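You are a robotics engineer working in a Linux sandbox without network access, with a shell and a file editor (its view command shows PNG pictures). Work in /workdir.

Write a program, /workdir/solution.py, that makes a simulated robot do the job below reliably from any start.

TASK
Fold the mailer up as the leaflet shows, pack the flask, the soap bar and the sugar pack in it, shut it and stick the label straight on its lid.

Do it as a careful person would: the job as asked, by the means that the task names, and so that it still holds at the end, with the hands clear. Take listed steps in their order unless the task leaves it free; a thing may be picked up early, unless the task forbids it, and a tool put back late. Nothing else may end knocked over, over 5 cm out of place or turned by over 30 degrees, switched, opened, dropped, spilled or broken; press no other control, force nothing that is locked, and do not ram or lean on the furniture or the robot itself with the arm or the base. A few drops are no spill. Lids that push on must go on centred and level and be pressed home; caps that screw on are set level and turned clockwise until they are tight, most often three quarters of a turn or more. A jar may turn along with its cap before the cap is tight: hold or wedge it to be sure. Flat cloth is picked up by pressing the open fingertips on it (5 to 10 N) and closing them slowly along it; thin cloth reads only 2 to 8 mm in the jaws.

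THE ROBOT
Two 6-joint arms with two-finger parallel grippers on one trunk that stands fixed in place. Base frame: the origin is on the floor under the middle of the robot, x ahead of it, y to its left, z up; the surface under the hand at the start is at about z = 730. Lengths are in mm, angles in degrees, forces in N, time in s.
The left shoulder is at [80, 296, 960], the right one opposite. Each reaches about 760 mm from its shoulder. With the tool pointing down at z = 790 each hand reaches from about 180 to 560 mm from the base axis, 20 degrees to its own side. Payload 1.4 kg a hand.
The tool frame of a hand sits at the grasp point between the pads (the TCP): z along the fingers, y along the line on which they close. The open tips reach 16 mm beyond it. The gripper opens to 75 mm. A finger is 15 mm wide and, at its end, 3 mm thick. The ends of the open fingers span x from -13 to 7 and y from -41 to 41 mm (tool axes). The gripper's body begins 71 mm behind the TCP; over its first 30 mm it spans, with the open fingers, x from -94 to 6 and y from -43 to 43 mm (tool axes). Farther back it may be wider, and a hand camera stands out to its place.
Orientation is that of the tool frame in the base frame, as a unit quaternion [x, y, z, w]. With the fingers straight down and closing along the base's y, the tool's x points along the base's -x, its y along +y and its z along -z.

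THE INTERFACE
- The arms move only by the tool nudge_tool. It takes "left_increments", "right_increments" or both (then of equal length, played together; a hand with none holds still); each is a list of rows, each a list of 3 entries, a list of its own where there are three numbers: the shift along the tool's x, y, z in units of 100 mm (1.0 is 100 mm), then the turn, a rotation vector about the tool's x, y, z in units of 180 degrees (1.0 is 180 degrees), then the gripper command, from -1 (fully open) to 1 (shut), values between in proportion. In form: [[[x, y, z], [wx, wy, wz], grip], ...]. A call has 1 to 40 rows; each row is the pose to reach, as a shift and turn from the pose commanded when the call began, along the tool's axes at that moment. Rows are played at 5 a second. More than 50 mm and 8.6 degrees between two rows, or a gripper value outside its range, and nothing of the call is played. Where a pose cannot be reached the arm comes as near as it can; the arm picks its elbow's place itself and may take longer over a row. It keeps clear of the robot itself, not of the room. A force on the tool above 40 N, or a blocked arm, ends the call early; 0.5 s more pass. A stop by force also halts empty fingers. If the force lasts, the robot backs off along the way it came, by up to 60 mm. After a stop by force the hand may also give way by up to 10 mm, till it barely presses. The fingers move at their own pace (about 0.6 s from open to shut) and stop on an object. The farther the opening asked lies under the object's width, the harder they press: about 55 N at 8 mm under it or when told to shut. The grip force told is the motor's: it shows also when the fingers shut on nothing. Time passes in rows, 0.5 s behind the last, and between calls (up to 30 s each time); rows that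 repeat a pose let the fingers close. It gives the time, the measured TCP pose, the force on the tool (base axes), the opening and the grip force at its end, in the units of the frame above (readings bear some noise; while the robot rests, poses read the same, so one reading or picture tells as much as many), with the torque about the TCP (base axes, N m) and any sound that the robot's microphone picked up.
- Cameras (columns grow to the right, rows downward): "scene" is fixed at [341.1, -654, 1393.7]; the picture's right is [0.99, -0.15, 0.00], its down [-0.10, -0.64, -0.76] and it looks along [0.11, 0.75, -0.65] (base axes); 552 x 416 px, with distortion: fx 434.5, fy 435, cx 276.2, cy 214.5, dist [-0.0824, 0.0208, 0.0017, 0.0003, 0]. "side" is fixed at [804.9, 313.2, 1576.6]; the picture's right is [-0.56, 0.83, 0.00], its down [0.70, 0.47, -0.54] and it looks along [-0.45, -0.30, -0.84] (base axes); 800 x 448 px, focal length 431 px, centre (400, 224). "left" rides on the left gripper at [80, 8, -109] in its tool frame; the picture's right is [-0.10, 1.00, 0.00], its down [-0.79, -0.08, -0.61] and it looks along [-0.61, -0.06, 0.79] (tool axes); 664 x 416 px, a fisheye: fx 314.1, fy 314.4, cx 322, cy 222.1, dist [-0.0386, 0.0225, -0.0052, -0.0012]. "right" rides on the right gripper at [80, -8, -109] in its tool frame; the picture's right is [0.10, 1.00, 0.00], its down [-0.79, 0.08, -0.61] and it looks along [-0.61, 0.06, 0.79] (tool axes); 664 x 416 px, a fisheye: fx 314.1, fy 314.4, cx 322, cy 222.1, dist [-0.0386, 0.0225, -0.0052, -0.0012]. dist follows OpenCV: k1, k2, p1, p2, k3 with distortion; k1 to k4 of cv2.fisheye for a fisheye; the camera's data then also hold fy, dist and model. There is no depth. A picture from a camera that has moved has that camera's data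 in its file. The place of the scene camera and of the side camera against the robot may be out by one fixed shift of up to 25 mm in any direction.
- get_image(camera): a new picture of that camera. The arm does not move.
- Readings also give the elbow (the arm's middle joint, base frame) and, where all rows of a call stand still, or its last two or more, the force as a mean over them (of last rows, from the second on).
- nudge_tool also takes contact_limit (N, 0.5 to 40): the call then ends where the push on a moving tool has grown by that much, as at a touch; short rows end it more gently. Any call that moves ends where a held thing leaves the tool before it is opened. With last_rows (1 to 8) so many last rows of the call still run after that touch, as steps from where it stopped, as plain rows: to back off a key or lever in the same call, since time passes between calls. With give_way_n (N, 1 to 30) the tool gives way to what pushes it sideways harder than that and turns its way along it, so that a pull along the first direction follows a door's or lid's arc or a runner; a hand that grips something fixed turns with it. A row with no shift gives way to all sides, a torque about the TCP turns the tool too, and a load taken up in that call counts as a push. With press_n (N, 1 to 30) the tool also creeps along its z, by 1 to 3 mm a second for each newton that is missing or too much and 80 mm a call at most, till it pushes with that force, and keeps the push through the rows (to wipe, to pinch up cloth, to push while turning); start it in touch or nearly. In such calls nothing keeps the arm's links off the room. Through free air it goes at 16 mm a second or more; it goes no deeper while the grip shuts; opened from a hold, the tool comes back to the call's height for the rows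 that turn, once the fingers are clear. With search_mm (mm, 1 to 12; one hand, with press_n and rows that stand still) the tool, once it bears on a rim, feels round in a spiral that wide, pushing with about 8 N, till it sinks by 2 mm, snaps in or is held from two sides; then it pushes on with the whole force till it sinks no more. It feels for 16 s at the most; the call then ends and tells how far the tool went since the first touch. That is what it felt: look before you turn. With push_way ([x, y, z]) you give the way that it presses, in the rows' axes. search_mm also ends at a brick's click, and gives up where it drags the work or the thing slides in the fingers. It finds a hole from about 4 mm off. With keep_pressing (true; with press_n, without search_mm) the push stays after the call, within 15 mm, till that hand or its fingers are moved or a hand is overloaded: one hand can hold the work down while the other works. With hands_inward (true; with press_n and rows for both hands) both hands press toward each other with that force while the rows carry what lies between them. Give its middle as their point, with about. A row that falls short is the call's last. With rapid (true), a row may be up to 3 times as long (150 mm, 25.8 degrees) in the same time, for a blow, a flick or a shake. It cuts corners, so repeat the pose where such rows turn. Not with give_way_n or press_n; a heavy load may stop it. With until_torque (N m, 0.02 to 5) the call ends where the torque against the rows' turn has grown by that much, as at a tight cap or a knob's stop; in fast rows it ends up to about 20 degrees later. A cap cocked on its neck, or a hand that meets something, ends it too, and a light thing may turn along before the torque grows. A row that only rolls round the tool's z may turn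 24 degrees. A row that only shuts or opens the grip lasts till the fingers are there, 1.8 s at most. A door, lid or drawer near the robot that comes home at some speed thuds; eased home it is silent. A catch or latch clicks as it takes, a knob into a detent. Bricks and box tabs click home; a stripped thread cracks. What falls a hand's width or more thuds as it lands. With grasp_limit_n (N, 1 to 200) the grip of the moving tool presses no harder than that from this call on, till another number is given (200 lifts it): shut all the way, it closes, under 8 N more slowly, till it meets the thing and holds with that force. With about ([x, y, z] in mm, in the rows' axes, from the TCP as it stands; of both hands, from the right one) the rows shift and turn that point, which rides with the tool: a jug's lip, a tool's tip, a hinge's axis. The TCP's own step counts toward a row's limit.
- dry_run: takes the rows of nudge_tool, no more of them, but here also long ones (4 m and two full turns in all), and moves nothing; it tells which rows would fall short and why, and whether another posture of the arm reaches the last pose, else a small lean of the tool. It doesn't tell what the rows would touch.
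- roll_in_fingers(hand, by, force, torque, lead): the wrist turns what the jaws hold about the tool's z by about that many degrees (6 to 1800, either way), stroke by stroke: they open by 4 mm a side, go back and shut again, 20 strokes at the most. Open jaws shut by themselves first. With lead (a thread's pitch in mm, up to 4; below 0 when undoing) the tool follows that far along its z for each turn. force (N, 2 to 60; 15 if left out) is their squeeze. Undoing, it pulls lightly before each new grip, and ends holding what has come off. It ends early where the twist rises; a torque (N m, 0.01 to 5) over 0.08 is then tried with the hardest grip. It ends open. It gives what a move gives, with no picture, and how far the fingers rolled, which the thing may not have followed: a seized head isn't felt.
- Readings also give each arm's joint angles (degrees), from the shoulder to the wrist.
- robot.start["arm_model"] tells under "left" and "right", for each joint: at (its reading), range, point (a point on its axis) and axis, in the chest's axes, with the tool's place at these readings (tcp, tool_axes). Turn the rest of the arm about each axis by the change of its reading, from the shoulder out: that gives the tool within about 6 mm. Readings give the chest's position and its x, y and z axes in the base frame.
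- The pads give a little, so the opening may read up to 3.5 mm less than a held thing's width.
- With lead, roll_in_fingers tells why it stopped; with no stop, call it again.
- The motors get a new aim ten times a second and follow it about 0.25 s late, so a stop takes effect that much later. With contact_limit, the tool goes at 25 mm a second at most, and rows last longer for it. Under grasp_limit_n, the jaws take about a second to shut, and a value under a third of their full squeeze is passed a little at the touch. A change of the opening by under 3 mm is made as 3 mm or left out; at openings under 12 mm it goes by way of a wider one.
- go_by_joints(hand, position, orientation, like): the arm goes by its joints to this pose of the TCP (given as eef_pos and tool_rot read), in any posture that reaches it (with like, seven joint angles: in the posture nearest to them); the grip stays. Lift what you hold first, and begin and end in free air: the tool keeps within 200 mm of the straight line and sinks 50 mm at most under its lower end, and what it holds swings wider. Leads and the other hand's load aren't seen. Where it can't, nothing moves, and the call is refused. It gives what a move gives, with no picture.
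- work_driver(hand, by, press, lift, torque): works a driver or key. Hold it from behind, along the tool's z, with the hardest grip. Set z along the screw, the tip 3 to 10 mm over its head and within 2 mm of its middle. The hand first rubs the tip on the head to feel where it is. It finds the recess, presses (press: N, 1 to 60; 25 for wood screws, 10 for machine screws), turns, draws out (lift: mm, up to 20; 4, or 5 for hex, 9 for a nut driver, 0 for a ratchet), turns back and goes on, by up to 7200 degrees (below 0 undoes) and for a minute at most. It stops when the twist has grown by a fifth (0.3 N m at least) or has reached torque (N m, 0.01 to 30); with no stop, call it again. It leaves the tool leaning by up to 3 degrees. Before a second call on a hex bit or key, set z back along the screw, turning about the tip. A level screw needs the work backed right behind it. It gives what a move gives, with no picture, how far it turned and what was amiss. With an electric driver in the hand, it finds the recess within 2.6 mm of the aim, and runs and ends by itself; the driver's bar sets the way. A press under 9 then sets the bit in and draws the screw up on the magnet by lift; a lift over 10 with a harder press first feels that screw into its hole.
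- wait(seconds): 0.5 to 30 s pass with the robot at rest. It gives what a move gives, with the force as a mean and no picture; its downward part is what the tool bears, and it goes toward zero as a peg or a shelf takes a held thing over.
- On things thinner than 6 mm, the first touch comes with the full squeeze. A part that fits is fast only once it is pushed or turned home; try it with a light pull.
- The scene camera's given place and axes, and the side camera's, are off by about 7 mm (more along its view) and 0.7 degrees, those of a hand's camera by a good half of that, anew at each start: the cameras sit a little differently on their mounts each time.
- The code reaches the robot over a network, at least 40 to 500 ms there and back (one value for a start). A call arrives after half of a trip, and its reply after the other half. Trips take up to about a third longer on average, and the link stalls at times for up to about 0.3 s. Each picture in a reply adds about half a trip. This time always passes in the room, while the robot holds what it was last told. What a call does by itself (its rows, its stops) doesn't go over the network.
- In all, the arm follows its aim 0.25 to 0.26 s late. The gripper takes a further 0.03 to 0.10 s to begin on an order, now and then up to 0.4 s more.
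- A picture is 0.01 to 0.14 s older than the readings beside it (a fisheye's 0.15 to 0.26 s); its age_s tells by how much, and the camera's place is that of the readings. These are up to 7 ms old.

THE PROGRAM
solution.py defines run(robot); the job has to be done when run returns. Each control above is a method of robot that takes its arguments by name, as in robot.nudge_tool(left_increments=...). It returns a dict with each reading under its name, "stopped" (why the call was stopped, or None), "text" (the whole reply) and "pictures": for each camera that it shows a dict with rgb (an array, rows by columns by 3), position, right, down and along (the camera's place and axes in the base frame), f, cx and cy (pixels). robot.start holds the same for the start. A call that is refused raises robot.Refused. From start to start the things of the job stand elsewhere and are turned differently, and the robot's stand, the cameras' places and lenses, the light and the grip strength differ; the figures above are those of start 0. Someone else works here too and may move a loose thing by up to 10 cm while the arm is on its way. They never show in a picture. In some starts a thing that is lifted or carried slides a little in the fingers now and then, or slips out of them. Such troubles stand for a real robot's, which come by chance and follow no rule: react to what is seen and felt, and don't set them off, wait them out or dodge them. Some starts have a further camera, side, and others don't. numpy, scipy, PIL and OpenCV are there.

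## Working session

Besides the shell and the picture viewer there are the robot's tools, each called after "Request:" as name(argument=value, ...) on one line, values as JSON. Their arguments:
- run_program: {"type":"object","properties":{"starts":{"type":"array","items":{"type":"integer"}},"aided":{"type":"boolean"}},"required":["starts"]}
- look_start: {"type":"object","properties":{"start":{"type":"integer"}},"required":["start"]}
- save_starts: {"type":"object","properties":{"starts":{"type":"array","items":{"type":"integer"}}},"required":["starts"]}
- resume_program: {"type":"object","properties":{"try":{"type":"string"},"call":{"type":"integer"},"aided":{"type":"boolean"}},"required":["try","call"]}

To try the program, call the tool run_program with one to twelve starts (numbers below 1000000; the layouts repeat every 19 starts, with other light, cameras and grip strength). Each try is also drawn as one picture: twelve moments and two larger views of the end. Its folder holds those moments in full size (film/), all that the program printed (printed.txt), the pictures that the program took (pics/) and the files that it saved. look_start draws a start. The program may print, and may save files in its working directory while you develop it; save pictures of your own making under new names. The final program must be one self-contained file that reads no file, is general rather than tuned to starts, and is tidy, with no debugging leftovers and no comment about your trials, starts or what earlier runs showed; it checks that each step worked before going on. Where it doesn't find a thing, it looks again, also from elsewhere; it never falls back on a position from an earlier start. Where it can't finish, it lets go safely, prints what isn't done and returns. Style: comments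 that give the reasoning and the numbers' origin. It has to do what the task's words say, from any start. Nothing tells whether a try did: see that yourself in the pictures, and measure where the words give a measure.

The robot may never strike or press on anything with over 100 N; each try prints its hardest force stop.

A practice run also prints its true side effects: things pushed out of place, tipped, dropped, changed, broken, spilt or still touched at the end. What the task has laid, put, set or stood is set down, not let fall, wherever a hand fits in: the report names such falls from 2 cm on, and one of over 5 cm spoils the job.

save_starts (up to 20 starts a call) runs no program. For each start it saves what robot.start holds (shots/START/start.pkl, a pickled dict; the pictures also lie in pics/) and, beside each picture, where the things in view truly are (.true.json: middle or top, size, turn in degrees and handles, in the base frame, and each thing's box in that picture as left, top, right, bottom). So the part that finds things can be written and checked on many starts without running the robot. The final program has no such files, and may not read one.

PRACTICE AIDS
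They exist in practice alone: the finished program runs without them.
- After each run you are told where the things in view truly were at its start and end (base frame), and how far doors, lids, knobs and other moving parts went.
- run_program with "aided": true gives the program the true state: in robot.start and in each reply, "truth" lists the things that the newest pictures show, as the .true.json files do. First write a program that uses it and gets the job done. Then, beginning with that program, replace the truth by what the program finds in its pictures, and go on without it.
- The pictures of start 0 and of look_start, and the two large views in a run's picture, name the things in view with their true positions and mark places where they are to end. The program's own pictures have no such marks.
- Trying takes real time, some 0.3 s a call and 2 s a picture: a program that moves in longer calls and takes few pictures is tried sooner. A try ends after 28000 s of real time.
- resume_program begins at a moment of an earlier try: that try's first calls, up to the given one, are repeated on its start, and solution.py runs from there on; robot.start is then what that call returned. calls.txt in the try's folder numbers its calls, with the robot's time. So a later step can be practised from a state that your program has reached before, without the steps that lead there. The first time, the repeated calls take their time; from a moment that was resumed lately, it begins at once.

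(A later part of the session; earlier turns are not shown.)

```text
truly, at the start (base frame, mm): mailer middle [279.0, 22.0, 731.0], turned -87.0 degrees; flask middle [273.0, 367.0, 740.0], turned 125.0 degrees; mailer inside top [283.0, 22.0, 733.0], turned -87.0 degrees; soap bar middle [460.0, 218.0, 740.0], turned -92.0 degrees; sugar pack middle [591.0, 226.0, 740.0], turned -151.0 degrees; label middle [549.0, -324.0, 805.0], turned -121.0 degrees; mailer right outer wall middle [287.0, -113.0, 731.0], turned to 0.0 degrees (shut 90.0, open 0.0); mailer right back ear middle [376.0, -99.0, 731.0], turned to 0.0 degrees (shut 90.0, open 0.0); mailer left inner wall middle [267.0, 226.0, 732.0], turned to 0.0 degrees (shut 90.0, open 0.0); mailer left wall top middle [269.0, 192.0, 731.0], turned to -0.0 degrees (shut 90.0, open 0.0); mailer right wall top middle [289.0, -148.0, 731.0], turned to -0.0 degrees (shut 90.0, open 0.0); mailer left back ear middle [361.0, 153.0, 731.0], turned to 0.0 degrees (shut 90.0, open 0.0); mailer left outer wall middle [271.0, 157.0, 731.0], turned to 0.0 degrees (shut 90.0, open 0.0); mailer back wall middle [370.0, 27.0, 731.0], turned to -0.0 degrees (shut 90.0, open 0.0); mailer right inner wall middle [291.0, -182.0, 732.0], turned to 0.0 degrees (shut 90.0, open 0.0); mailer right front ear middle [198.0, -109.0, 731.0], turned to -0.0 degrees (shut 90.0, open 0.0)
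truly, at the end (base frame, mm): mailer middle [369.0, -27.0, 731.0], turned -90.0 degrees; flask middle [376.0, -26.0, 743.0], turned 180.0 degrees; mailer inside top [373.0, -27.0, 733.0], turned -90.0 degrees; soap bar middle [383.0, -71.0, 743.0], turned 0.0 degrees; sugar pack middle [379.0, 21.0, 743.0], turned 180.0 degrees; label middle [370.0, -41.0, 794.0], turned -90.0 degrees; mailer right wall top middle [369.0, -127.0, 795.0], turned to 80.7 degrees (shut 90.0, open 0.0); mailer right outer wall middle [369.0, -131.0, 763.0], turned to 89.6 degrees (shut 90.0, open 0.0); mailer right inner wall middle [369.0, -123.0, 765.0], turned to 98.6 degrees (shut 90.0, open 0.0); mailer right lid wing middle [370.0, -117.0, 769.0], turned to 95.4 degrees (shut 90.0, open 0.0); mailer right back ear middle [401.0, -127.0, 761.0], turned to 89.5 degrees (shut 90.0, open 0.0); label feeder middle [600.0, -355.0, 767.0], turned -121.0 degrees; mailer left wall top middle [370.0, 73.0, 795.0], turned to 81.2 degrees (shut 90.0, open 0.0); mailer left front ear middle [336.0, 73.0, 762.0], turned to 89.5 degrees (shut 90.0, open 0.0); mailer left outer wall middle [370.0, 76.0, 763.0], turned to 89.6 degrees (shut 90.0, open 0.0); mailer left inner wall middle [369.0, 69.0, 765.0], turned to 98.1 degrees (shut 90.0, open 0.0)
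truly, parts that move: mailer right outer wall turns from 90 (shut) to 0 (open) degrees: 0 at the start, 0 to 90.4 on the way, 89.6 at the end; mailer right back ear turns from 90 (shut) to 0 (open) degrees: 0 at the start, 0 to 172 on the way, 89.5 at the end; mailer left inner wall turns from 90 (shut) to 0 (open) degrees: 0 at the start, -10 to 122 on the way, 98.1 at the end; mailer left wall top turns from 90 (shut) to 0 (open) degrees: -0 at the start, -2.9 to 108.6 on the way, 81.2 at the end; mailer right wall top turns from 90 (shut) to 0 (open) degrees: -0 at the start, -2.9 to 106.7 on the way, 80.7 at the end; mailer left back ear turns from 90 (shut) to 0 (open) degrees: 0 at the start, 0 to 172 on the way, 89.5 at the end; mailer left outer wall turns from 90 (shut) to 0 (open) degrees: 0 at the start, -0.1 to 90.4 on the way, 89.6 at the end; mailer back wall turns from 90 (shut) to 0 (open) degrees: -0 at the start, -0.1 to 91.2 on the way, 90.9 at the end

start 118: the program ran to its end; ended at 2036 s after 844 calls; force stops 0; side effects: none; picture: runs/103_start118/film.png
truly, at the start (base frame, mm): mailer middle [370.0, -72.0, 731.0], turned -112.0 degrees; flask middle [427.0, 319.0, 740.0], turned -148.0 degrees; mailer inside top [373.0, -74.0, 733.0], turned -112.0 degrees; soap bar middle [370.0, 218.0, 740.0], turned -178.0 degrees; sugar pack middle [587.0, 138.0, 740.0], turned 60.0 degrees; label middle [586.0, -353.0, 805.0], turned -101.0 degrees; mailer right outer wall middle [320.0, -198.0, 731.0], turned to -0.0 degrees (shut 90.0, open 0.0); mailer right front ear middle [240.0, -156.0, 731.0], turned to -0.0 degrees (shut 90.0, open 0.0); mailer front wall middle [286.0, -39.0, 731.0], turned to 0.0 degrees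 (shut 90.0, open 0.0); mailer right wall top middle [307.0, -230.0, 731.0], turned to 0.0 degrees (shut 90.0, open 0.0); mailer right back ear middle [406.0, -222.0, 731.0], turned to 0.0 degrees (shut 90.0, open 0.0); mailer back wall middle [454.0, -106.0, 731.0], turned to -0.0 degrees (shut 90.0, open 0.0); mailer right inner wall middle [294.0, -262.0, 731.0], turned to 0.0 degrees (shut 90.0, open 0.0); mailer left front ear middle [333.0, 78.0, 731.0], turned to -0.0 degrees (shut 90.0, open 0.0); mailer left outer wall middle [420.0, 53.0, 731.0], turned to -0.0 degrees (shut 90.0, open 0.0); mailer right lid wing middle [494.0, -246.0, 731.0], turned to 0.0 degrees (shut 90.0, open 0.0)
truly, at the end (base frame, mm): mailer middle [387.0, 33.0, 731.0], turned -88.0 degrees; flask middle [390.0, 34.0, 743.0], turned -179.0 degrees; mailer inside top [391.0, 33.0, 733.0], turned -88.0 degrees; soap bar middle [400.0, -12.0, 743.0], turned -178.0 degrees; sugar pack middle [384.0, 80.0, 743.0], turned 1.0 degrees; label middle [388.0, 16.0, 794.0], turned -88.0 degrees; mailer left wall top middle [383.0, 133.0, 795.0], turned to 81.1 degrees (shut 90.0, open 0.0); mailer left front ear middle [350.0, 132.0, 762.0], turned to 89.5 degrees (shut 90.0, open 0.0); mailer left outer wall middle [383.0, 136.0, 763.0], turned to 89.6 degrees (shut 90.0, open 0.0); mailer left inner wall middle [384.0, 129.0, 765.0], turned to 98.2 degrees (shut 90.0, open 0.0); mailer left lid wing middle [385.0, 122.0, 769.0], turned to 97.0 degrees (shut 90.0, open 0.0); mailer left back ear middle [416.0, 134.0, 761.0], turned to 89.5 degrees (shut 90.0, open 0.0); mailer right wall top middle [390.0, -68.0, 795.0], turned to 80.0 degrees (shut 90.0, open 0.0); mailer right front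 ear middle [357.0, -69.0, 762.0], turned to 89.5 degrees (shut 90.0, open 0.0); mailer right outer wall middle [390.0, -71.0, 763.0], turned to 89.6 degrees (shut 90.0, open 0.0); mailer right inner wall middle [390.0, -64.0, 765.0], turned to 99.2 degrees (shut 90.0, open 0.0)
truly, parts that move: mailer right outer wall turns from 90 (shut) to 0 (open) degrees: -0 at the start, -0.1 to 89.8 on the way, 89.6 at the end; mailer right front ear turns from 90 (shut) to 0 (open) degrees: -0 at the start, -8.8 to 172 on the way, 89.5 at the end; mailer front wall turns from 90 (shut) to 0 (open) degrees: 0 at the start, 0 to 140.5 on the way, 89.4 at the end; mailer right wall top turns from 90 (shut) to 0 (open) degrees: 0 at the start, -2.6 to 89.9 on the way, 80 at the end; mailer right back ear turns from 90 (shut) to 0 (open) degrees: 0 at the start, 0 to 172 on the way, 89.5 at the end; mailer back wall turns from 90 (shut) to 0 (open) degrees: -0 at the start, -0.1 to 91.2 on the way, 90.9 at the end; mailer right inner wall turns from 90 (shut) to 0 (open) degrees: 0 at the start, -0.6 to 143.8 on the way, 99.2 at the end; mailer left front ear turns from 90 (shut) to 0 (open) degrees: -0 at the start, -8.8 to 171.9 on the way, 89.5 at the end

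start 119: the program ran to its end; ended at 2044 s after 865 calls; force stops 0; side effects: none; picture: runs/103_start119/film.png
truly, at the start (base frame, mm): mailer middle [300.0, -69.0, 731.0], turned -109.0 degrees; flask middle [366.0, 363.0, 740.0], turned 14.0 degrees; mailer inside top [304.0, -70.0, 733.0], turned -109.0 degrees; soap bar middle [527.0, 206.0, 740.0], turned -82.0 degrees; sugar pack middle [340.0, 210.0, 740.0], turned 99.0 degrees; label middle [388.0, -403.0, 805.0], turned -102.0 degrees; mailer left inner wall middle [367.0, 124.0, 731.0], turned to 0.0 degrees (shut 90.0, open 0.0); mailer left wall top middle [356.0, 92.0, 731.0], turned to 0.0 degrees (shut 90.0, open 0.0); mailer left outer wall middle [344.0, 59.0, 731.0], turned to -0.0 degrees (shut 90.0, open 0.0); mailer left front ear middle [257.0, 80.0, 731.0], turned to -0.0 degrees (shut 90.0, open 0.0); mailer front wall middle [215.0, -39.0, 731.0], turned to 0.0 degrees (shut 90.0, open 0.0); mailer right outer wall middle [256.0, -196.0, 731.0], turned to -0.0 degrees (shut 90.0, open 0.0); mailer right front ear middle [174.0, -159.0, 731.0], turned to -0.0 degrees (shut 90.0, open 0.0); mailer left back ear middle [425.0, 21.0, 731.0], turned to 0.0 degrees (shut 90.0, open 0.0); mailer back wall middle [385.0, -99.0, 731.0], turned to -0.0 degrees (shut 90.0, open 0.0); mailer right wall top middle [244.0, -229.0, 731.0], turned to 0.0 degrees (shut 90.0, open 0.0)
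truly, at the end (base frame, mm): mailer middle [370.0, 0.0, 731.0], turned -92.0 degrees; flask middle [379.0, 0.0, 743.0], turned -2.0 degrees; mailer inside top [374.0, 0.0, 733.0], turned -92.0 degrees; soap bar middle [385.0, -48.0, 743.0], turned -1.0 degrees; sugar pack middle [384.0, 49.0, 743.0], turned 176.0 degrees; label middle [374.0, -16.0, 794.0], turned -92.0 degrees; label feeder middle [447.0, -415.0, 767.0], turned -102.0 degrees; mailer right wall top middle [367.0, -100.0, 795.0], turned to 81.0 degrees (shut 90.0, open 0.0); mailer left wall top middle [373.0, 100.0, 795.0], turned to 81.5 degrees (shut 90.0, open 0.0); mailer right outer wall middle [367.0, -103.0, 763.0], turned to 89.6 degrees (shut 90.0, open 0.0); mailer right front ear middle [334.0, -99.0, 762.0], turned to 89.5 degrees (shut 90.0, open 0.0); mailer right inner wall middle [367.0, -96.0, 765.0], turned to 98.3 degrees (shut 90.0, open 0.0); mailer right lid wing middle [368.0, -90.0, 769.0], turned to 94.1 degrees (shut 90.0, open 0.0); mailer right back ear middle [399.0, -101.0, 761.0], turned to 89.5 degrees (shut 90.0, open 0.0); mailer left front ear middle [340.0, 101.0, 762.0], turned to 89.5 degrees (shut 90.0, open 0.0); mailer left outer wall middle [373.0, 104.0, 763.0], turned to 89.6 degrees (shut 90.0, open 0.0)
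truly, parts that move: mailer left inner wall turns from 90 (shut) to 0 (open) degrees: 0 at the start, -2.3 to 136.5 on the way, 97.8 at the end; mailer left wall top turns from 90 (shut) to 0 (open) degrees: 0 at the start, -2.7 to 104 on the way, 81.5 at the end; mailer left outer wall turns from 90 (shut) to 0 (open) degrees: -0 at the start, -0.1 to 90.4 on the way, 89.6 at the end; mailer left front ear turns from 90 (shut) to 0 (open) degrees: -0 at the start, -7.4 to 172 on the way, 89.5 at the end; mailer front wall turns from 90 (shut) to 0 (open) degrees: 0 at the start, 0 to 139.8 on the way, 89.4 at the end; mailer right outer wall turns from 90 (shut) to 0 (open) degrees: -0 at the start, -0.2 to 90.3 on the way, 89.6 at the end; mailer right front ear turns from 90 (shut) to 0 (open) degrees: -0 at the start, -7.4 to 172 on the way, 89.5 at the end; mailer left back ear turns from 90 (shut) to 0 (open) degrees: 0 at the start, 0 to 172 on the way, 89.5 at the end

start 123: the program ran to its end; ended at 2732 s after 955 calls; force stops 0; side effects: none; picture: runs/103_start123/film.png
truly, at the start (base frame, mm): mailer middle [243.0, 152.0, 731.0], turned -82.0 degrees; flask middle [220.0, 512.0, 740.0], turned 95.0 degrees; mailer inside top [247.0, 153.0, 733.0], turned -82.0 degrees; soap bar middle [499.0, 383.0, 740.0], turned 90.0 degrees; sugar pack middle [399.0, 474.0, 740.0], turned -50.0 degrees; label middle [378.0, -180.0, 805.0], turned -91.0 degrees; mailer right outer wall middle [261.0, 18.0, 731.0], turned to -0.0 degrees (shut 90.0, open 0.0); mailer right wall top middle [266.0, -16.0, 731.0], turned to 0.0 degrees (shut 90.0, open 0.0); mailer right inner wall middle [270.0, -50.0, 731.0], turned to 0.0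 degrees (shut 90.0, open 0.0); mailer right back ear middle [348.0, 39.0, 731.0], turned to 0.0 degrees (shut 90.0, open 0.0); mailer right front ear middle [172.0, 16.0, 731.0], turned to -0.0 degrees (shut 90.0, open 0.0); mailer back wall middle [333.0, 164.0, 731.0], turned to -0.0 degrees (shut 90.0, open 0.0); mailer front wall middle [154.0, 140.0, 731.0], turned to 0.0 degrees (shut 90.0, open 0.0); mailer right lid wing middle [437.0, 61.0, 731.0], turned to 0.0 degrees (shut 90.0, open 0.0); mailer left inner wall middle [217.0, 355.0, 731.0], turned to 0.0 degrees (shut 90.0, open 0.0); mailer left wall top middle [221.0, 321.0, 731.0], turned to 0.0 degrees (shut 90.0, open 0.0)
truly, at the end (base frame, mm): mailer middle [371.0, 27.0, 731.0], turned -91.0 degrees; flask middle [381.0, 29.0, 743.0], turned -1.0 degrees; mailer inside top [375.0, 27.0, 733.0], turned -91.0 degrees; soap bar middle [388.0, -16.0, 743.0], turned -1.0 degrees; sugar pack middle [388.0, 76.0, 743.0], turned -3.0 degrees; label middle [372.0, 14.0, 794.0], turned -92.0 degrees; label feeder middle [438.0, -180.0, 767.0], turned -90.0 degrees; mailer left wall top middle [373.0, 127.0, 795.0], turned to 81.3 degrees (shut 90.0, open 0.0); mailer left outer wall middle [373.0, 131.0, 763.0], turned to 89.6 degrees (shut 90.0, open 0.0); mailer left inner wall middle [373.0, 123.0, 765.0], turned to 97.9 degrees (shut 90.0, open 0.0); mailer left lid wing middle [374.0, 118.0, 769.0], turned to 93.8 degrees (shut 90.0, open 0.0); mailer left back ear middle [405.0, 127.0, 761.0], turned to 89.5 degrees (shut 90.0, open 0.0); mailer right wall top middle [369.0, -73.0, 795.0], turned to 80.7 degrees (shut 90.0, open 0.0); mailer right outer wall middle [369.0, -76.0, 763.0], turned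 to 89.6 degrees (shut 90.0, open 0.0); mailer right front ear middle [336.0, -72.0, 762.0], turned to 89.5 degrees (shut 90.0, open 0.0); mailer right inner wall middle [369.0, -69.0, 765.0], turned to 98.6 degrees (shut 90.0, open 0.0)
truly, parts that move: mailer right outer wall turns from 90 (shut) to 0 (open) degrees: -0 at the start, -0 to 90.4 on the way, 89.6 at the end; mailer right wall top turns from 90 (shut) to 0 (open) degrees: 0 at the start, -2.6 to 97.3 on the way, 80.7 at the end; mailer right inner wall turns from 90 (shut) to 0 (open) degrees: 0 at the start, 0 to 113 on the way, 98.6 at the end; mailer right back ear turns from 90 (shut) to 0 (open) degrees: 0 at the start, 0 to 170.9 on the way, 89.5 at the end; mailer right front ear turns from 90 (shut) to 0 (open) degrees: -0 at the start, -12.7 to 172 on the way, 89.5 at the end; mailer back wall turns from 90 (shut) to 0 (open) degrees: -0 at the start, -0.2 to 91.2 on the way, 90.9 at the end; mailer front wall turns from 90 (shut) to 0 (open) degrees: 0 at the start, 0 to 142.3 on the way, 89.4 at the end; mailer right lid wing turns from 90 (shut) to 0 (open) degrees: 0 at the start, -0.1 to 156.9 on the way, 93.9 at the end

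start 125: the program ran to its end; ended at 2304 s after 911 calls; force stops 0; side effects: none; picture: runs/103_start125/film.png
truly, at the start (base frame, mm): mailer middle [330.0, -24.0, 732.0], turned -73.0 degrees; flask middle [256.0, 361.0, 740.0], turned -165.0 degrees; mailer inside top [334.0, -23.0, 733.0], turned -73.0 degrees; soap bar middle [439.0, 330.0, 740.0], turned -91.0 degrees; sugar pack middle [508.0, 229.0, 740.0], turned 16.0 degrees; label middle [283.0, -303.0, 805.0], turned -111.0 degrees; mailer front wall middle [244.0, -50.0, 732.0], turned to 0.0 degrees (shut 90.0, open 0.0); mailer left inner wall middle [271.0, 171.0, 732.0], turned to 0.0 degrees (shut 90.0, open 0.0); mailer right front ear middle [282.0, -171.0, 732.0], turned to 0.0 degrees (shut 90.0, open 0.0); mailer left front ear middle [208.0, 71.0, 732.0], turned to 0.0 degrees (shut 90.0, open 0.0); mailer left wall top middle [281.0, 138.0, 732.0], turned to 0.0 degrees (shut 90.0, open 0.0); mailer right outer wall middle [369.0, -153.0, 732.0], turned to 0.0 degrees (shut 90.0, open 0.0); mailer left outer wall middle [291.0, 105.0, 732.0], turned to 0.0 degrees (shut 90.0, open 0.0); mailer back wall middle [417.0, 2.0, 732.0], turned to -0.0 degrees (shut 90.0, open 0.0); mailer left back ear middle [379.0, 122.0, 732.0], turned to 0.0 degrees (shut 90.0, open 0.0); mailer right wall top middle [380.0, -187.0, 732.0], turned to -0.0 degrees (shut 90.0, open 0.0)
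truly, at the end (base frame, mm): mailer middle [363.0, 62.0, 731.0], turned -86.0 degrees; mailer inside top [367.0, 63.0, 733.0], turned -86.0 degrees; sugar pack middle [372.0, 114.0, 743.0], turned 0.0 degrees; label middle [372.0, 44.0, 794.0], turned -87.0 degrees; label feeder middle [339.0, -325.0, 767.0], turned -111.0 degrees; mailer left wall top middle [355.0, 162.0, 795.0], turned to 83.4 degrees (shut 90.0, open 0.0); mailer left outer wall middle [355.0, 166.0, 763.0], turned to 89.6 degrees (shut 90.0, open 0.0); mailer left front ear middle [322.0, 160.0, 762.0], turned to 89.5 degrees (shut 90.0, open 0.0); mailer left inner wall middle [356.0, 158.0, 764.0], turned to 95.9 degrees (shut 90.0, open 0.0); mailer left lid wing middle [357.0, 152.0, 769.0], turned to 94.7 degrees (shut 90.0, open 0.0); mailer left back ear middle [387.0, 165.0, 761.0], turned to 89.5 degrees (shut 90.0, open 0.0); mailer lid middle [363.0, 62.0, 792.0], turned to 91.3 degrees (shut 90.0, open 0.0); mailer front wall middle [304.0, 58.0, 763.0], turned to 89.4 degrees (shut 90.0, open 0.0); mailer tuck flap middle [307.0, 58.0, 762.0], turned to 88.3 degrees (shut 90.0, open 0.0); mailer right wall top middle [370.0, -38.0, 795.0], turned to 79.8 degrees (shut 90.0, open 0.0); mailer back wall middle [421.0, 67.0, 763.0], turned to 91.0 degrees (shut 90.0, open 0.0)
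truly, parts that move: mailer front wall turns from 90 (shut) to 0 (open) degrees: 0 at the start, 0 to 142.2 on the way, 89.4 at the end; mailer left inner wall turns from 90 (shut) to 0 (open) degrees: 0 at the start, 0 to 120.7 on the way, 95.9 at the end; mailer right front ear turns from 90 (shut) to 0 (open) degrees: 0 at the start, -12.5 to 172 on the way, 89.6 at the end; mailer left front ear turns from 90 (shut) to 0 (open) degrees: 0 at the start, -12.5 to 171.8 on the way, 89.5 at the end; mailer left wall top turns from 90 (shut) to 0 (open) degrees: 0 at the start, -2.9 to 101.3 on the way, 83.4 at the end; mailer right outer wall turns from 90 (shut) to 0 (open) degrees: 0 at the start, -0.1 to 90.4 on the way, 89.7 at the end; mailer left outer wall turns from 90 (shut) to 0 (open) degrees: 0 at the start, -0.3 to 90.4 on the way, 89.6 at the end; mailer back wall turns from 90 (shut) to 0 (open) degrees: -0 at the start, -0.1 to 91.2 on the way, 91 at the end

start 129: the program ran to its end; ended at 2462 s after 912 calls; force stops 0; side effects: none; picture: runs/103_start129/film.png
truly, at the start (base frame, mm): mailer middle [275.0, 162.0, 731.0], turned -84.0 degrees; flask middle [353.0, 447.0, 740.0], turned 4.0 degrees; mailer inside top [279.0, 162.0, 733.0], turned -84.0 degrees; soap bar middle [491.0, 427.0, 740.0], turned 73.0 degrees; sugar pack middle [225.0, 452.0, 740.0], turned -96.0 degrees; label middle [243.0, -300.0, 805.0], turned -65.0 degrees; mailer left inner wall middle [252.0, 365.0, 731.0], turned to 0.0 degrees (shut 90.0, open 0.0); mailer left wall top middle [256.0, 331.0, 731.0], turned to 0.0 degrees (shut 90.0, open 0.0); mailer right wall top middle [294.0, -7.0, 731.0], turned to 0.0 degrees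 (shut 90.0, open 0.0); mailer right outer wall middle [290.0, 28.0, 731.0], turned to -0.0 degrees (shut 90.0, open 0.0); mailer right inner wall middle [298.0, -41.0, 731.0], turned to 0.0 degrees (shut 90.0, open 0.0); mailer left outer wall middle [260.0, 296.0, 731.0], turned to -0.0 degrees (shut 90.0, open 0.0); mailer right front ear middle [200.0, 27.0, 731.0], turned to -0.0 degrees (shut 90.0, open 0.0); mailer left back ear middle [350.0, 297.0, 731.0], turned to 0.0 degrees (shut 90.0, open 0.0); mailer right back ear middle [378.0, 47.0, 731.0], turned to 0.0 degrees (shut 90.0, open 0.0); mailer left front ear middle [172.0, 278.0, 731.0], turned to -0.0 degrees (shut 90.0, open 0.0)
truly, at the end (base frame, mm): mailer middle [381.0, -10.0, 731.0], turned -80.0 degrees; flask middle [387.0, -12.0, 743.0], turned 10.0 degrees; soap bar middle [398.0, -57.0, 743.0], turned 11.0 degrees; sugar pack middle [385.0, 42.0, 743.0], turned -173.0 degrees; label middle [385.0, -26.0, 794.0], turned -79.0 degrees; label feeder middle [297.0, -274.0, 767.0], turned -65.0 degrees; mailer right wall top middle [399.0, -109.0, 795.0], turned to 80.4 degrees (shut 90.0, open 0.0); mailer right front ear middle [367.0, -115.0, 762.0], turned to 89.5 degrees (shut 90.0, open 0.0); mailer left wall top middle [363.0, 88.0, 795.0], turned to 81.0 degrees (shut 90.0, open 0.0); mailer right outer wall middle [400.0, -112.0, 763.0], turned to 89.6 degrees (shut 90.0, open 0.0); mailer right inner wall middle [399.0, -105.0, 765.0], turned to 98.9 degrees (shut 90.0, open 0.0); mailer right lid wing middle [398.0, -99.0, 769.0], turned to 94.1 degrees (shut 90.0, open 0.0); mailer left outer wall middle [362.0, 91.0, 763.0], turned to 89.6 degrees (shut 90.0, open 0.0); mailer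 left front ear middle [330.0, 82.0, 762.0], turned to 89.5 degrees (shut 90.0, open 0.0); mailer left inner wall middle [363.0, 84.0, 765.0], turned to 98.3 degrees (shut 90.0, open 0.0); mailer left back ear middle [394.0, 94.0, 761.0], turned to 89.5 degrees (shut 90.0, open 0.0)
truly, parts that move: mailer left inner wall turns from 90 (shut) to 0 (open) degrees: 0 at the start, 0 to 121.4 on the way, 98.3 at the end; mailer left wall top turns from 90 (shut) to 0 (open) degrees: 0 at the start, -2.8 to 99.9 on the way, 81 at the end; mailer right wall top turns from 90 (shut) to 0 (open) degrees: 0 at the start, -2.7 to 99.3 on the way, 80.4 at the end; mailer right outer wall turns from 90 (shut) to 0 (open) degrees: -0 at the start, -0.1 to 90.4 on the way, 89.6 at the end; mailer right inner wall turns from 90 (shut) to 0 (open) degrees: 0 at the start, -0.4 to 143.3 on the way, 98.9 at the end; mailer left outer wall turns from 90 (shut) to 0 (open) degrees: -0 at the start, -0.1 to 90.4 on the way, 89.6 at the end; mailer right front ear turns from 90 (shut) to 0 (open) degrees: -0 at the start, -12.9 to 172 on the way, 89.5 at the end; mailer left back ear turns from 90 (shut) to 0 (open) degrees: 0 at the start, 0 to 172 on the way, 89.5 at the end
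```

```bash
cd /workdir && export OMP_NUM_THREADS=1; grep -H "Trouble\|GIVEN\|Error\|cannot\|look [lrs]* 0" runs/103_start*/log.txt | cut -c1-200; python3 /tmp/ck.py 103 | cut -c1-200; python3 /tmp/bt2.py 103 | grep . | cut -c1-400; python3 /tmp/dr.py 103 2 2>&1 | cut -c1-200 | head -30
```

```text
runs/103_start101/log.txt:[581] Trouble with packing the flask: the flask is no longer where it was
runs/103_start103/log.txt:[592] look l 0   M[369.0, 26.0, 731.0] -86.0 t0 bw=87.7 fw=87.9 lbe=89.5 lfe=89.5 liw=98.5 low=89.6 lwt=80.8 l=-1.5
runs/103_start105/log.txt:[373] Trouble with creasing the right end: the jaws do not close on the right side
runs/103_start105/log.txt:[405] Trouble with creasing the right end: the right hand has no hold on the card
runs/103_start105/log.txt:[461] Trouble with creasing the right end: the right hand has no hold on the card
runs/103_start105/log.txt:[585] look r 0   M[369.0, 67.0, 731.0] -93.0 t0 bw=86.0 fw=87.7 lbe=89.5 lfe=89.5 liw=99.1 llw=0.3 low=89.8 lwt=81.3 riw=8.7 row=10.9 rwt=63.8
runs/103_start105/log.txt:[613] look s 0  li~0  M[368.0, 67.0, 731.0] -93.0 t0 bw=88.9 fw=89.1 lbe=89.6 lfe=89.6 liw=97.6 llw=0.3 low=89.6 lwt=81.6 rlw=0.3
runs/103_start105/log.txt:[806] Trouble with folding the left wing: the right hand has no hold on the card
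runs/103_start117/log.txt:[516] look l 0   M[359.0, -61.0, 731.0] -101.0 t0 bw=86.3 fw=87.5 lbe=89.5 lfe=89.5 liw=99.0 llw=0.6 low=89.6 lwt=80.3 l=-1.6
runs/103_start117/log.txt:[541] look r 0 off[-4.  6. -0.]  M[380.0, -61.0, 732.0] -89.0 t0 bw=86.6 fw=88.8 lbe=89.5 lfe=89.5 liw=99.9 llw=0.6 low=89.7 lwt=80.5 riw=9.3 row=11.4 rwt=61.9
runs/103_start118/log.txt:[493] look r 0  WRONG rfe99/90 rt64/52 ri10/24 M[380.0, -98.0, 732.0] -80.0 t0 bw=87.0 fw=88.3 lbe=89.5 lfe=89.5 liw=99.8 llw=0.3 low=89.7 lwt=80.5 riw=23.5 row=11.6 rwt=51.6
runs/103_start119/log.txt:[475] look r 0   M[361.0, -81.0, 735.0] -94.0 t2 bw=88.9 fw=81.3 lbe=88.4 lfe=102.7 liw=14.0 llw=0.4 low=19.2 lwt=60.7 rbe=90.2 rfe=98.1 riw=9.3 row=20.3
runs/103_start119/log.txt:[519] look l 0   M[360.0, -80.0, 731.0] -92.0 t0 bw=86.6 fw=87.7 lbe=89.5 lfe=89.5 liw=98.4 llw=0.4 low=89.6 lwt=80.9 l=-1.3
runs/103_start119/log.txt:[702] look r 0   M[369.0, 3.0, 732.0] -92.0 t0 bw=89.6 fw=89.4 lbe=89.5 lfe=89.5 liw=97.9 llw=0.6 low=89.6 lwt=81.4 l=-0.8 rlw=-0.9 tf=59.2
runs/103_start123/log.txt:[568] Trouble with rolling the right side: the right inner wall has not come down
runs/103_start125/log.txt:[511] look l 0   M[380.0, -7.0, 731.0] -89.0 t0 bw=87.8 fw=87.8 lbe=89.5 lfe=89.5 liw=98.4 llw=0.3 low=89.6 lwt=80.8
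103:101  l12:27(85,87) **w14F-3 l12:17(88,87) l12:15(88,88) **w15F-4 r12:8(89,89)
103:103  l12:8(84,88) **w10F14 r12:9(89,89) **w9F-6
103:105  l12:29(84,84) l12:10(84,84) **w9F17 r12:10(87,86) **w9F12
103:114  l12:10(83,89) l8:8 **w10F14 r12:7(88,88) **w10F13
103:115  **w11F-0 **w15F-1 r12:12(89,89)
103:116  l12:10(83,87) **w9F15 **w15F-4 r12:32(89,89) r12:18(89,89) r12:9(89,89)
103:117  l12:32(84,86) l12:9(84,86) **w9F16 r12:32(89,87) r12:8(89,87) **w9F17
103:118  l12:11(83,87) **w9F16 r12:31(88,87) r12:9(88,87) **w9F15
103:119  l12:21(84,87) l12:15(84,87) **w9F18 r12:20(87,87) r12:13(87,87) **w9F18
103:123  l12:9(83,89) **w9F16 r12:9(89,88) r8:5 **w0F11
103:125  l12:9(87,88) **w10F-7 r12:31(87,87) r12:9(88,87) r8:6 r12:32(88,87) r12:10(88,87) r8:10 r8:8 **w9F-1
103:129  l12:10(83,88) **w9F15 r12:10(87,86) r8:9 **w9F11
103:101soap r |60,15,44 c64 i61 |63,13,23 c68 i61 |61,11,23 c72 i61 |49,11,22 c43 i52 |44,11,22 c36 i46 box 0
103:101suga r |-60,14,41 c-56 i-58 |-60,12,23 c-56 i-58 |-61,11,22 c-46 i-58 |-45,10,22 c-16 i-45 |-46,11,23 c-44 i-45 box 0
103:103soap l |63,14,44 c57 i62 |60,11,24 c55 i62 |60,10,24 c52 i62 |48,11,24 c17 i51 |48,11,24 c44 i51 box 0
103:103suga l |-55,10,38 c-60 i-55 |-54,12,24 c-59 i-55 |-54,11,24 c-66 i-55 |-51,10,24 c-43 i-55 |-51,10,24 c-35 i-56 box 1
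103:105soap l |60,14,42 c55 i57 |57,14,24 c54 i57 |57,11,22 c40 i57 |45,11,23 c20 i47 |46,12,23 c44 i47 box 0
103:105suga l |-61,14,42 c-63 i-61 |-63,11,23 c-64 i-61 |-63,10,23 c-72 i-61 |-59,10,23 c-43 i-61 |-46,12,22 c-33 i-47 box 0
103:114soap r |54,15,44 c59 i58 |57,13,23 c63 i58 |59,11,22 c76 i58 |54,10,22 c47 i58 |44,11,21 c37 i48 box 0
103:114suga r |-65,15,43 c-58 i-59 |-61,12,22 c-53 i-59 |-60,11,20 c-38 i-59 |-45,11,22 c-8 i-46 |-44,11,22 c-41 i-46 box 0
103:115soap r |56,14,42 c62 i59 |59,13,24 c64 i59 |59,12,22 c75 i59 |52,11,22 c43 i54 |44,12,22 c36 i47 box 0
103:115suga r |-64,13,44 c-56 i-57 |-58,12,24 c-52 i-57 |-59,9,22 c-44 i-57 |-45,10,22 c-11 i-46 |-45,11,23 c-41 i-46 box 0
103:116soap l |63,14,45 c57 i59 |61,13,23 c54 i59 |62,12,23 c41 i59 |46,11,23 c15 i45 |46,12,24 c42 i45 box 0
103:116suga l |-56,12,40 c-59 i-57 |-56,12,23 c-61 i-57 |-57,11,22 c-69 i-57 |-53,11,23 c-42 i-57 |-44,11,23 c-33 i-48 box 0
103:117soap r |58,14,43 c60 i57 |58,13,23 c60 i57 |59,11,22 c72 i57 |55,10,22 c42 i57 |43,12,22 c32 i45 box 0
103:117suga r |-62,14,43 c-57 i-60 |-62,13,23 c-57 i-60 |-61,12,22 c-42 i-60 |-45,11,22 c-16 i-46 |-46,11,22 c-40 i-46 box 0
103:118soap r |58,12,39 c61 i58 |58,12,23 c60 i58 |57,11,22 c65 i58 |47,11,22 c39 i53 |49,13,23 c44 i52 box 0
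103:118suga r |-60,12,43 c-55 i-59 |-61,10,23 c-60 i-59 |-60,10,21 c-43 i-59 |-46,11,23 c-19 i-46 |-46,11,23 c-47 i-46 box 0
103:119soap r |54,15,44 c57 i56 |58,11,23 c63 i56 |58,11,23 c74 i56 |55,9,22 c44 i56 |46,11,23 c34 i48 box 0
103:119suga r |-61,13,43 c-54 i-59 |-58,12,23 c-52 i-59 |-59,11,23 c-39 i-59 |-46,11,23 c-13 i-49 |-47,11,24 c-44 i-49 box 0
103:123soap l |65,15,44 c63 i62 |62,11,24 c58 i62 |61,11,23 c44 i62 |47,11,23 c20 i50 |48,12,24 c43 i50 box 0
103:123suga l |-57,10,39 c-61 i-57 |-57,13,24 c-61 i-57 |-56,11,23 c-67 i-57 |-52,11,23 c-42 i-57 |-43,13,23 c-34 i-48 box 0
103:125soap l |67,14,44 c61 i59 |62,11,23 c55 i59 |61,9,22 c40 i59 |46,8,22 c13 i46 |45,9,24 c44 i46 box 0
103:125suga l |-59,10,39 c-62 i-57 |-57,12,23 c-59 i-57 |-58,11,22 c-74 i-57 |-54,10,22 c-45 i-57 |-42,11,22 c-34 i-52 box 0
103:129soap l |62,15,45 c58 i60 |60,14,23 c55 i60 |60,12,23 c47 i60 |47,13,23 c18 i49 |48,13,23 c43 i49 box 0
103:129suga l |-55,12,39 c-58 i-56 |-55,12,24 c-57 i-56 |-55,11,23 c-67 i-56 |-52,10,23 c-40 i-56 |-46,11,23 c-32 i-50 box 0multiprocessing.pool.RemoteTraceback: 
"""
Traceback (most recent call last):
  File "/tmp/bt2.py", line 7, in f
    c=max(i for i in range(n-14,n-3) if R.S[i][3]=='nudge_tool' and R.hand(i)==side and R.width(i,side)>54)
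ValueError: max() iterable argument is empty
"""

The above exception was the direct cause of the following exception:

Traceback (most recent call last):
  File "/tmp/bt2.py", line 15, in <module>
    each(f,sys.argv[1] if len(sys.argv)==2 else sys.argv[1:])
    ~~~~^^^^^^^^^^^^^^^^^^^^^^^^^^^^^^^^^^^^^^^^^^^^^^^^^^^^^
  File "/workdir/tools/fast.py", line 23, in each
    for r in p.imap(f,runs(n) if not isinstance(n,list) else n):
             ~~~~~~^^^^^^^^^^^^^^^^^^^^^^^^^^^^^^^^^^^^^^^^^^^^
ValueError: max() iterable argument is empty
```

View /workdir/runs/103_start125/film.png

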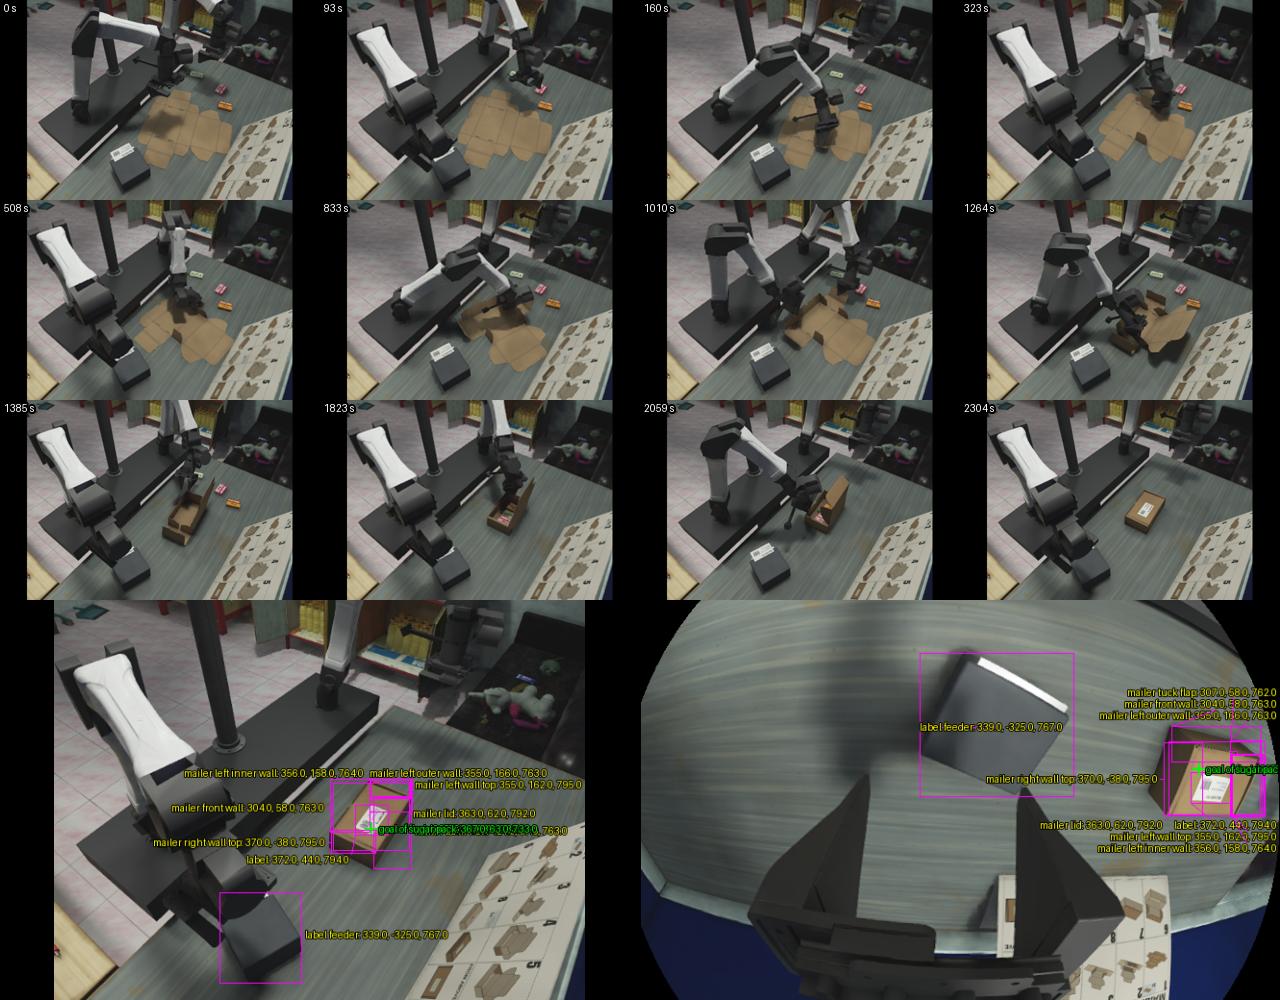

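```bash
cd /workdir && export OMP_NUM_THREADS=1; python3 /tmp/sl.py 103_start105 | cut -c1-130 | awk -F'[][]' '$2>=360 && $2<=505' | grep -v "site\|front wall"; python3 /tmp/rl.py 103:105 364 376 right | paste -sd'|'; python3 /tmp/rl.py 103:105 400 406 right | paste -sd'|';  python3 /tmp/rl.py 103:105 425 462 right | paste -sd'|' | cut -c1-2200; python3 /tmp/sl.py 103_start105 | cut -c1-130 | awk -F'[][]' '$2>=795 && $2<=825'
```

```text
[366] look r 278 ro~37 rt~0 ri~38 M[358, 95, 732] -83 t0 fw=82
[366] right side 34 0
[373] Trouble with creasing the right end: the jaws do not close on the right side
[387] look ls 387 lfe~98 lbe~101 lo~20 li~7 WRONG fr77/70 li0/9 lt64/58 M[375, 109, 732] -90 t0 fw=69
[392] look rs 579 lfe~98 lbe~99 lo~20 li~0 WRONG rfe92/98 fr76/70 li-1/9 lt64/58 M[375, 109, 732] -90 t0 fw=69
[395] look l 226 WRONG rfe92/98 fr76/70 li1/9 lt64/58 M[375, 109, 732] -90 t0 fw=69
[399] right side 25 0
[401] look r 196 WRONG rfe89/98 fr75/82 ri39/46 li1/9 lt64/58 M[381, 108, 732] -90 t0 fw=82
[405] Trouble with creasing the right end: the right hand has no hold on the card
[419] look ls 376 fr~75 lfe~101 lbe~100 lo~20 WRONG fr68/81 li0/9 lt64/58 M[391, 131, 732] -89 t0 fw=81
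[424] look rs 671 fr~68 lfe~101 lbe~99 lo~18 WRONG fr66/81 ri64/58 li0/9 lt64/58 M[391, 131, 732] -89 t0 fw=81
[427] find flas 0.77 [-2 -0 0]
[427] flask left 90 0 1
[438] find flas 0.77 [-2 1 0]
[438] ck ear left left 0 1 1
[449] look ls 272 WRONG fr66/81 ri64/58 li-0/9 lt64/58 M[373, 102, 732] -89 t0 fw=81
[451] look l 228 WRONG rfe96/90 fr67/81 li-0/9 lt64/58 M[373, 102, 732] -89 t0 fw=81
[455] right side 25 0
[457] look r 187 WRONG fr68/82 li-0/9 lt64/58 M[374, 102, 732] -89 t0 fw=82
[461] Trouble with creasing the right end: the right hand has no hold on the card
[475] look ls 412 fr~68 lfe~101 lbe~99 lo~19 M[385, 136, 732] -92 t0 fw=82
[480] look rs 680 fr~68 lfe~102 lbe~99 lo~18 WRONG fr67/82 ri65/60 li-1/9 lt64/58 M[385, 136, 732] -92 t0 fw=82
[483] look l 234 WRONG fr67/82 ri65/60 li-0/9 lt64/58 M[385, 136, 732] -92 t0 fw=82
[487] right side 18 1
[489] look r 249 WRONG fr66/83 ri65/60 li-1/9 lt64/58 M[385, 136, 732] -91 t0 fw=82
[501] look r 229 ro~25 rt~64 ri~19 WRONG fr67/83 ri15/8 li-1/9 lt64/58 M[383, 136, 732] -92 t0 fw=83
[503] DONE 10 crease_end 19s
364 r 171 0 73 w36 g0 F0 35/-2/42 f82 b0   |365 r 216 -14 138 w36 g0 F4 35/-2/42 f82 b0   |367 r 186 -44 91 w56 g0 F-3 35/-2/42 f82 b0   |369 r 174 -30 66 w56 g0 F-8 35/-2/42 f82 b0   |370 r 163 -15 50 w56 g0 F-6 35/-2/42 f82 b0   |371 r 151 2 35 w56 g0 F-6 35/-2/42 f82 b0   |372 r 155 5 34 w34 g54 F-1 36/-1/44 f82 b0   |373 r 153 -1 36 w33 g55 F-5 33/-1/50 f82 b0   |374 l -48 -84 40 w27 g0 F2 32/-2/38 f70 b0 z5  |375 l -54 -84 53 w27 g0 F6 32/-2/38 f70 b0 z5  |376 l -53 -90 50 w39 g0 F-2 32/-2/38 f70 b0 z5  
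400 r 199 -30 86 w56 g0 F-0 35/-1/46 f82 b0   |402 r 177 -18 71 w56 g0 F-7 40/2/61 f82 b0   |403 r 167 -7 52 w56 g0 F-7 46/3/83 f82 b0   |404 r 161 -7 42 w56 g0 F-12 46/7/113 f81 b0   |405 r 164 -6 40 w0 g39 F-5 22/5/104 f81 b0   |406 l -55 -66 41 w27 g0 F-3 32/1/59 f81 b0   
425 r 511 -99 224 w75 g0 F-0 36/1/58 f81 b0   |426 l -226 128 95 w75 g0 F0 36/1/58 f81 b0   |428 l -253 119 67 w24 g0 F-0 36/1/58 f81 b0   |430 l -250 119 57 w24 g0 F-2 36/1/58 f81 b0   |431 l -252 124 44 w24 g0 F-3 36/1/58 f81 b0   |432 l -253 119 19 w24 g0 F-4 36/1/58 f81 b0   |433 l -248 119 19 w24 g0 F-5 36/1/58 f81 b0   |434 l -271 147 18 w24 g0 F-7 36/1/58 f81 b0   |435 l -269 148 23 w24 g0 F2 36/1/58 f81 b0   |436 l -269 144 67 w24 g0 F5 36/1/58 f81 b0   |437 l -245 147 88 w74 g0 F3 36/1/58 f81 b0   |439 l -79 82 89 w40 g0 F4 36/1/58 f81 b0   |441 l -86 82 73 w40 g0 F-1 36/1/58 f81 b0   |442 l -90 86 54 w40 g0 F-5 36/1/58 f81 b0   |443 l -95 85 28 w40 g0 F-5 36/1/58 f81 b0   |444 l -94 84 28 w2 g55 F3 36/1/58 f81 b0   |445 l -93 84 28 w2 g55 F3 36/1/58 f81 b0   |446 l -94 82 26 w35 g0 F1 36/1/58 f81 b0   |447 l -78 82 90 w35 g0 F5 36/1/58 f81 b0   |450 l -106 -68 96 w40 g0 F6 36/1/58 f81 b0   |452 l -97 -77 75 w40 g0 F-11 36/1/58 f81 b0   |453 l -82 -70 56 w40 g0 F-9 36/1/58 f81 b0   |454 l -67 -64 40 w40 g0 F-7 36/1/58 f81 b0   |455 l -69 -64 40 w3 g55 F-1 36/1/58 f82 b0   |456 r 173 -33 99 w56 g0 F-4 41/2/60 f82 b0   |458 r 160 -19 79 w56 g0 F-6 46/3/77 f82 b0   |459 r 156 -7 58 w56 g0 F-1 41/6/108 f82 b0   |460 r 144 -5 54 w56 g0 F-11 50/7/113 f82 b0   |461 r 150 -4 48 w0 g43 F-6 20/6/114 f82 b0   |462 l -66 -65 40 w26 g0 F-7 20/6/114 f82 b0   
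[800] look rs 96 off[-4 -9 0] M[321, 19] -90 t0 fw=89 l=-0 tf=59
[800] front wall right 60 34 0
[802] look r 92 off[-9 -16 1] M[321, 19] -90 t0 fw=89 l=-0 tf=59
[806] Trouble with folding the left wing: the right hand has no hold on the card
[815] look ls 213 off[6 0 0] li~-0 M[338, 76] -91 t0 fw=89 l=-1 tf=59
[820] look rs 432 li~-1 M[338, 76] -91 t0 fw=89 l=-1 tf=59
[820] site 345 17 -91 c0
[820] front wall right 30 34 0
```

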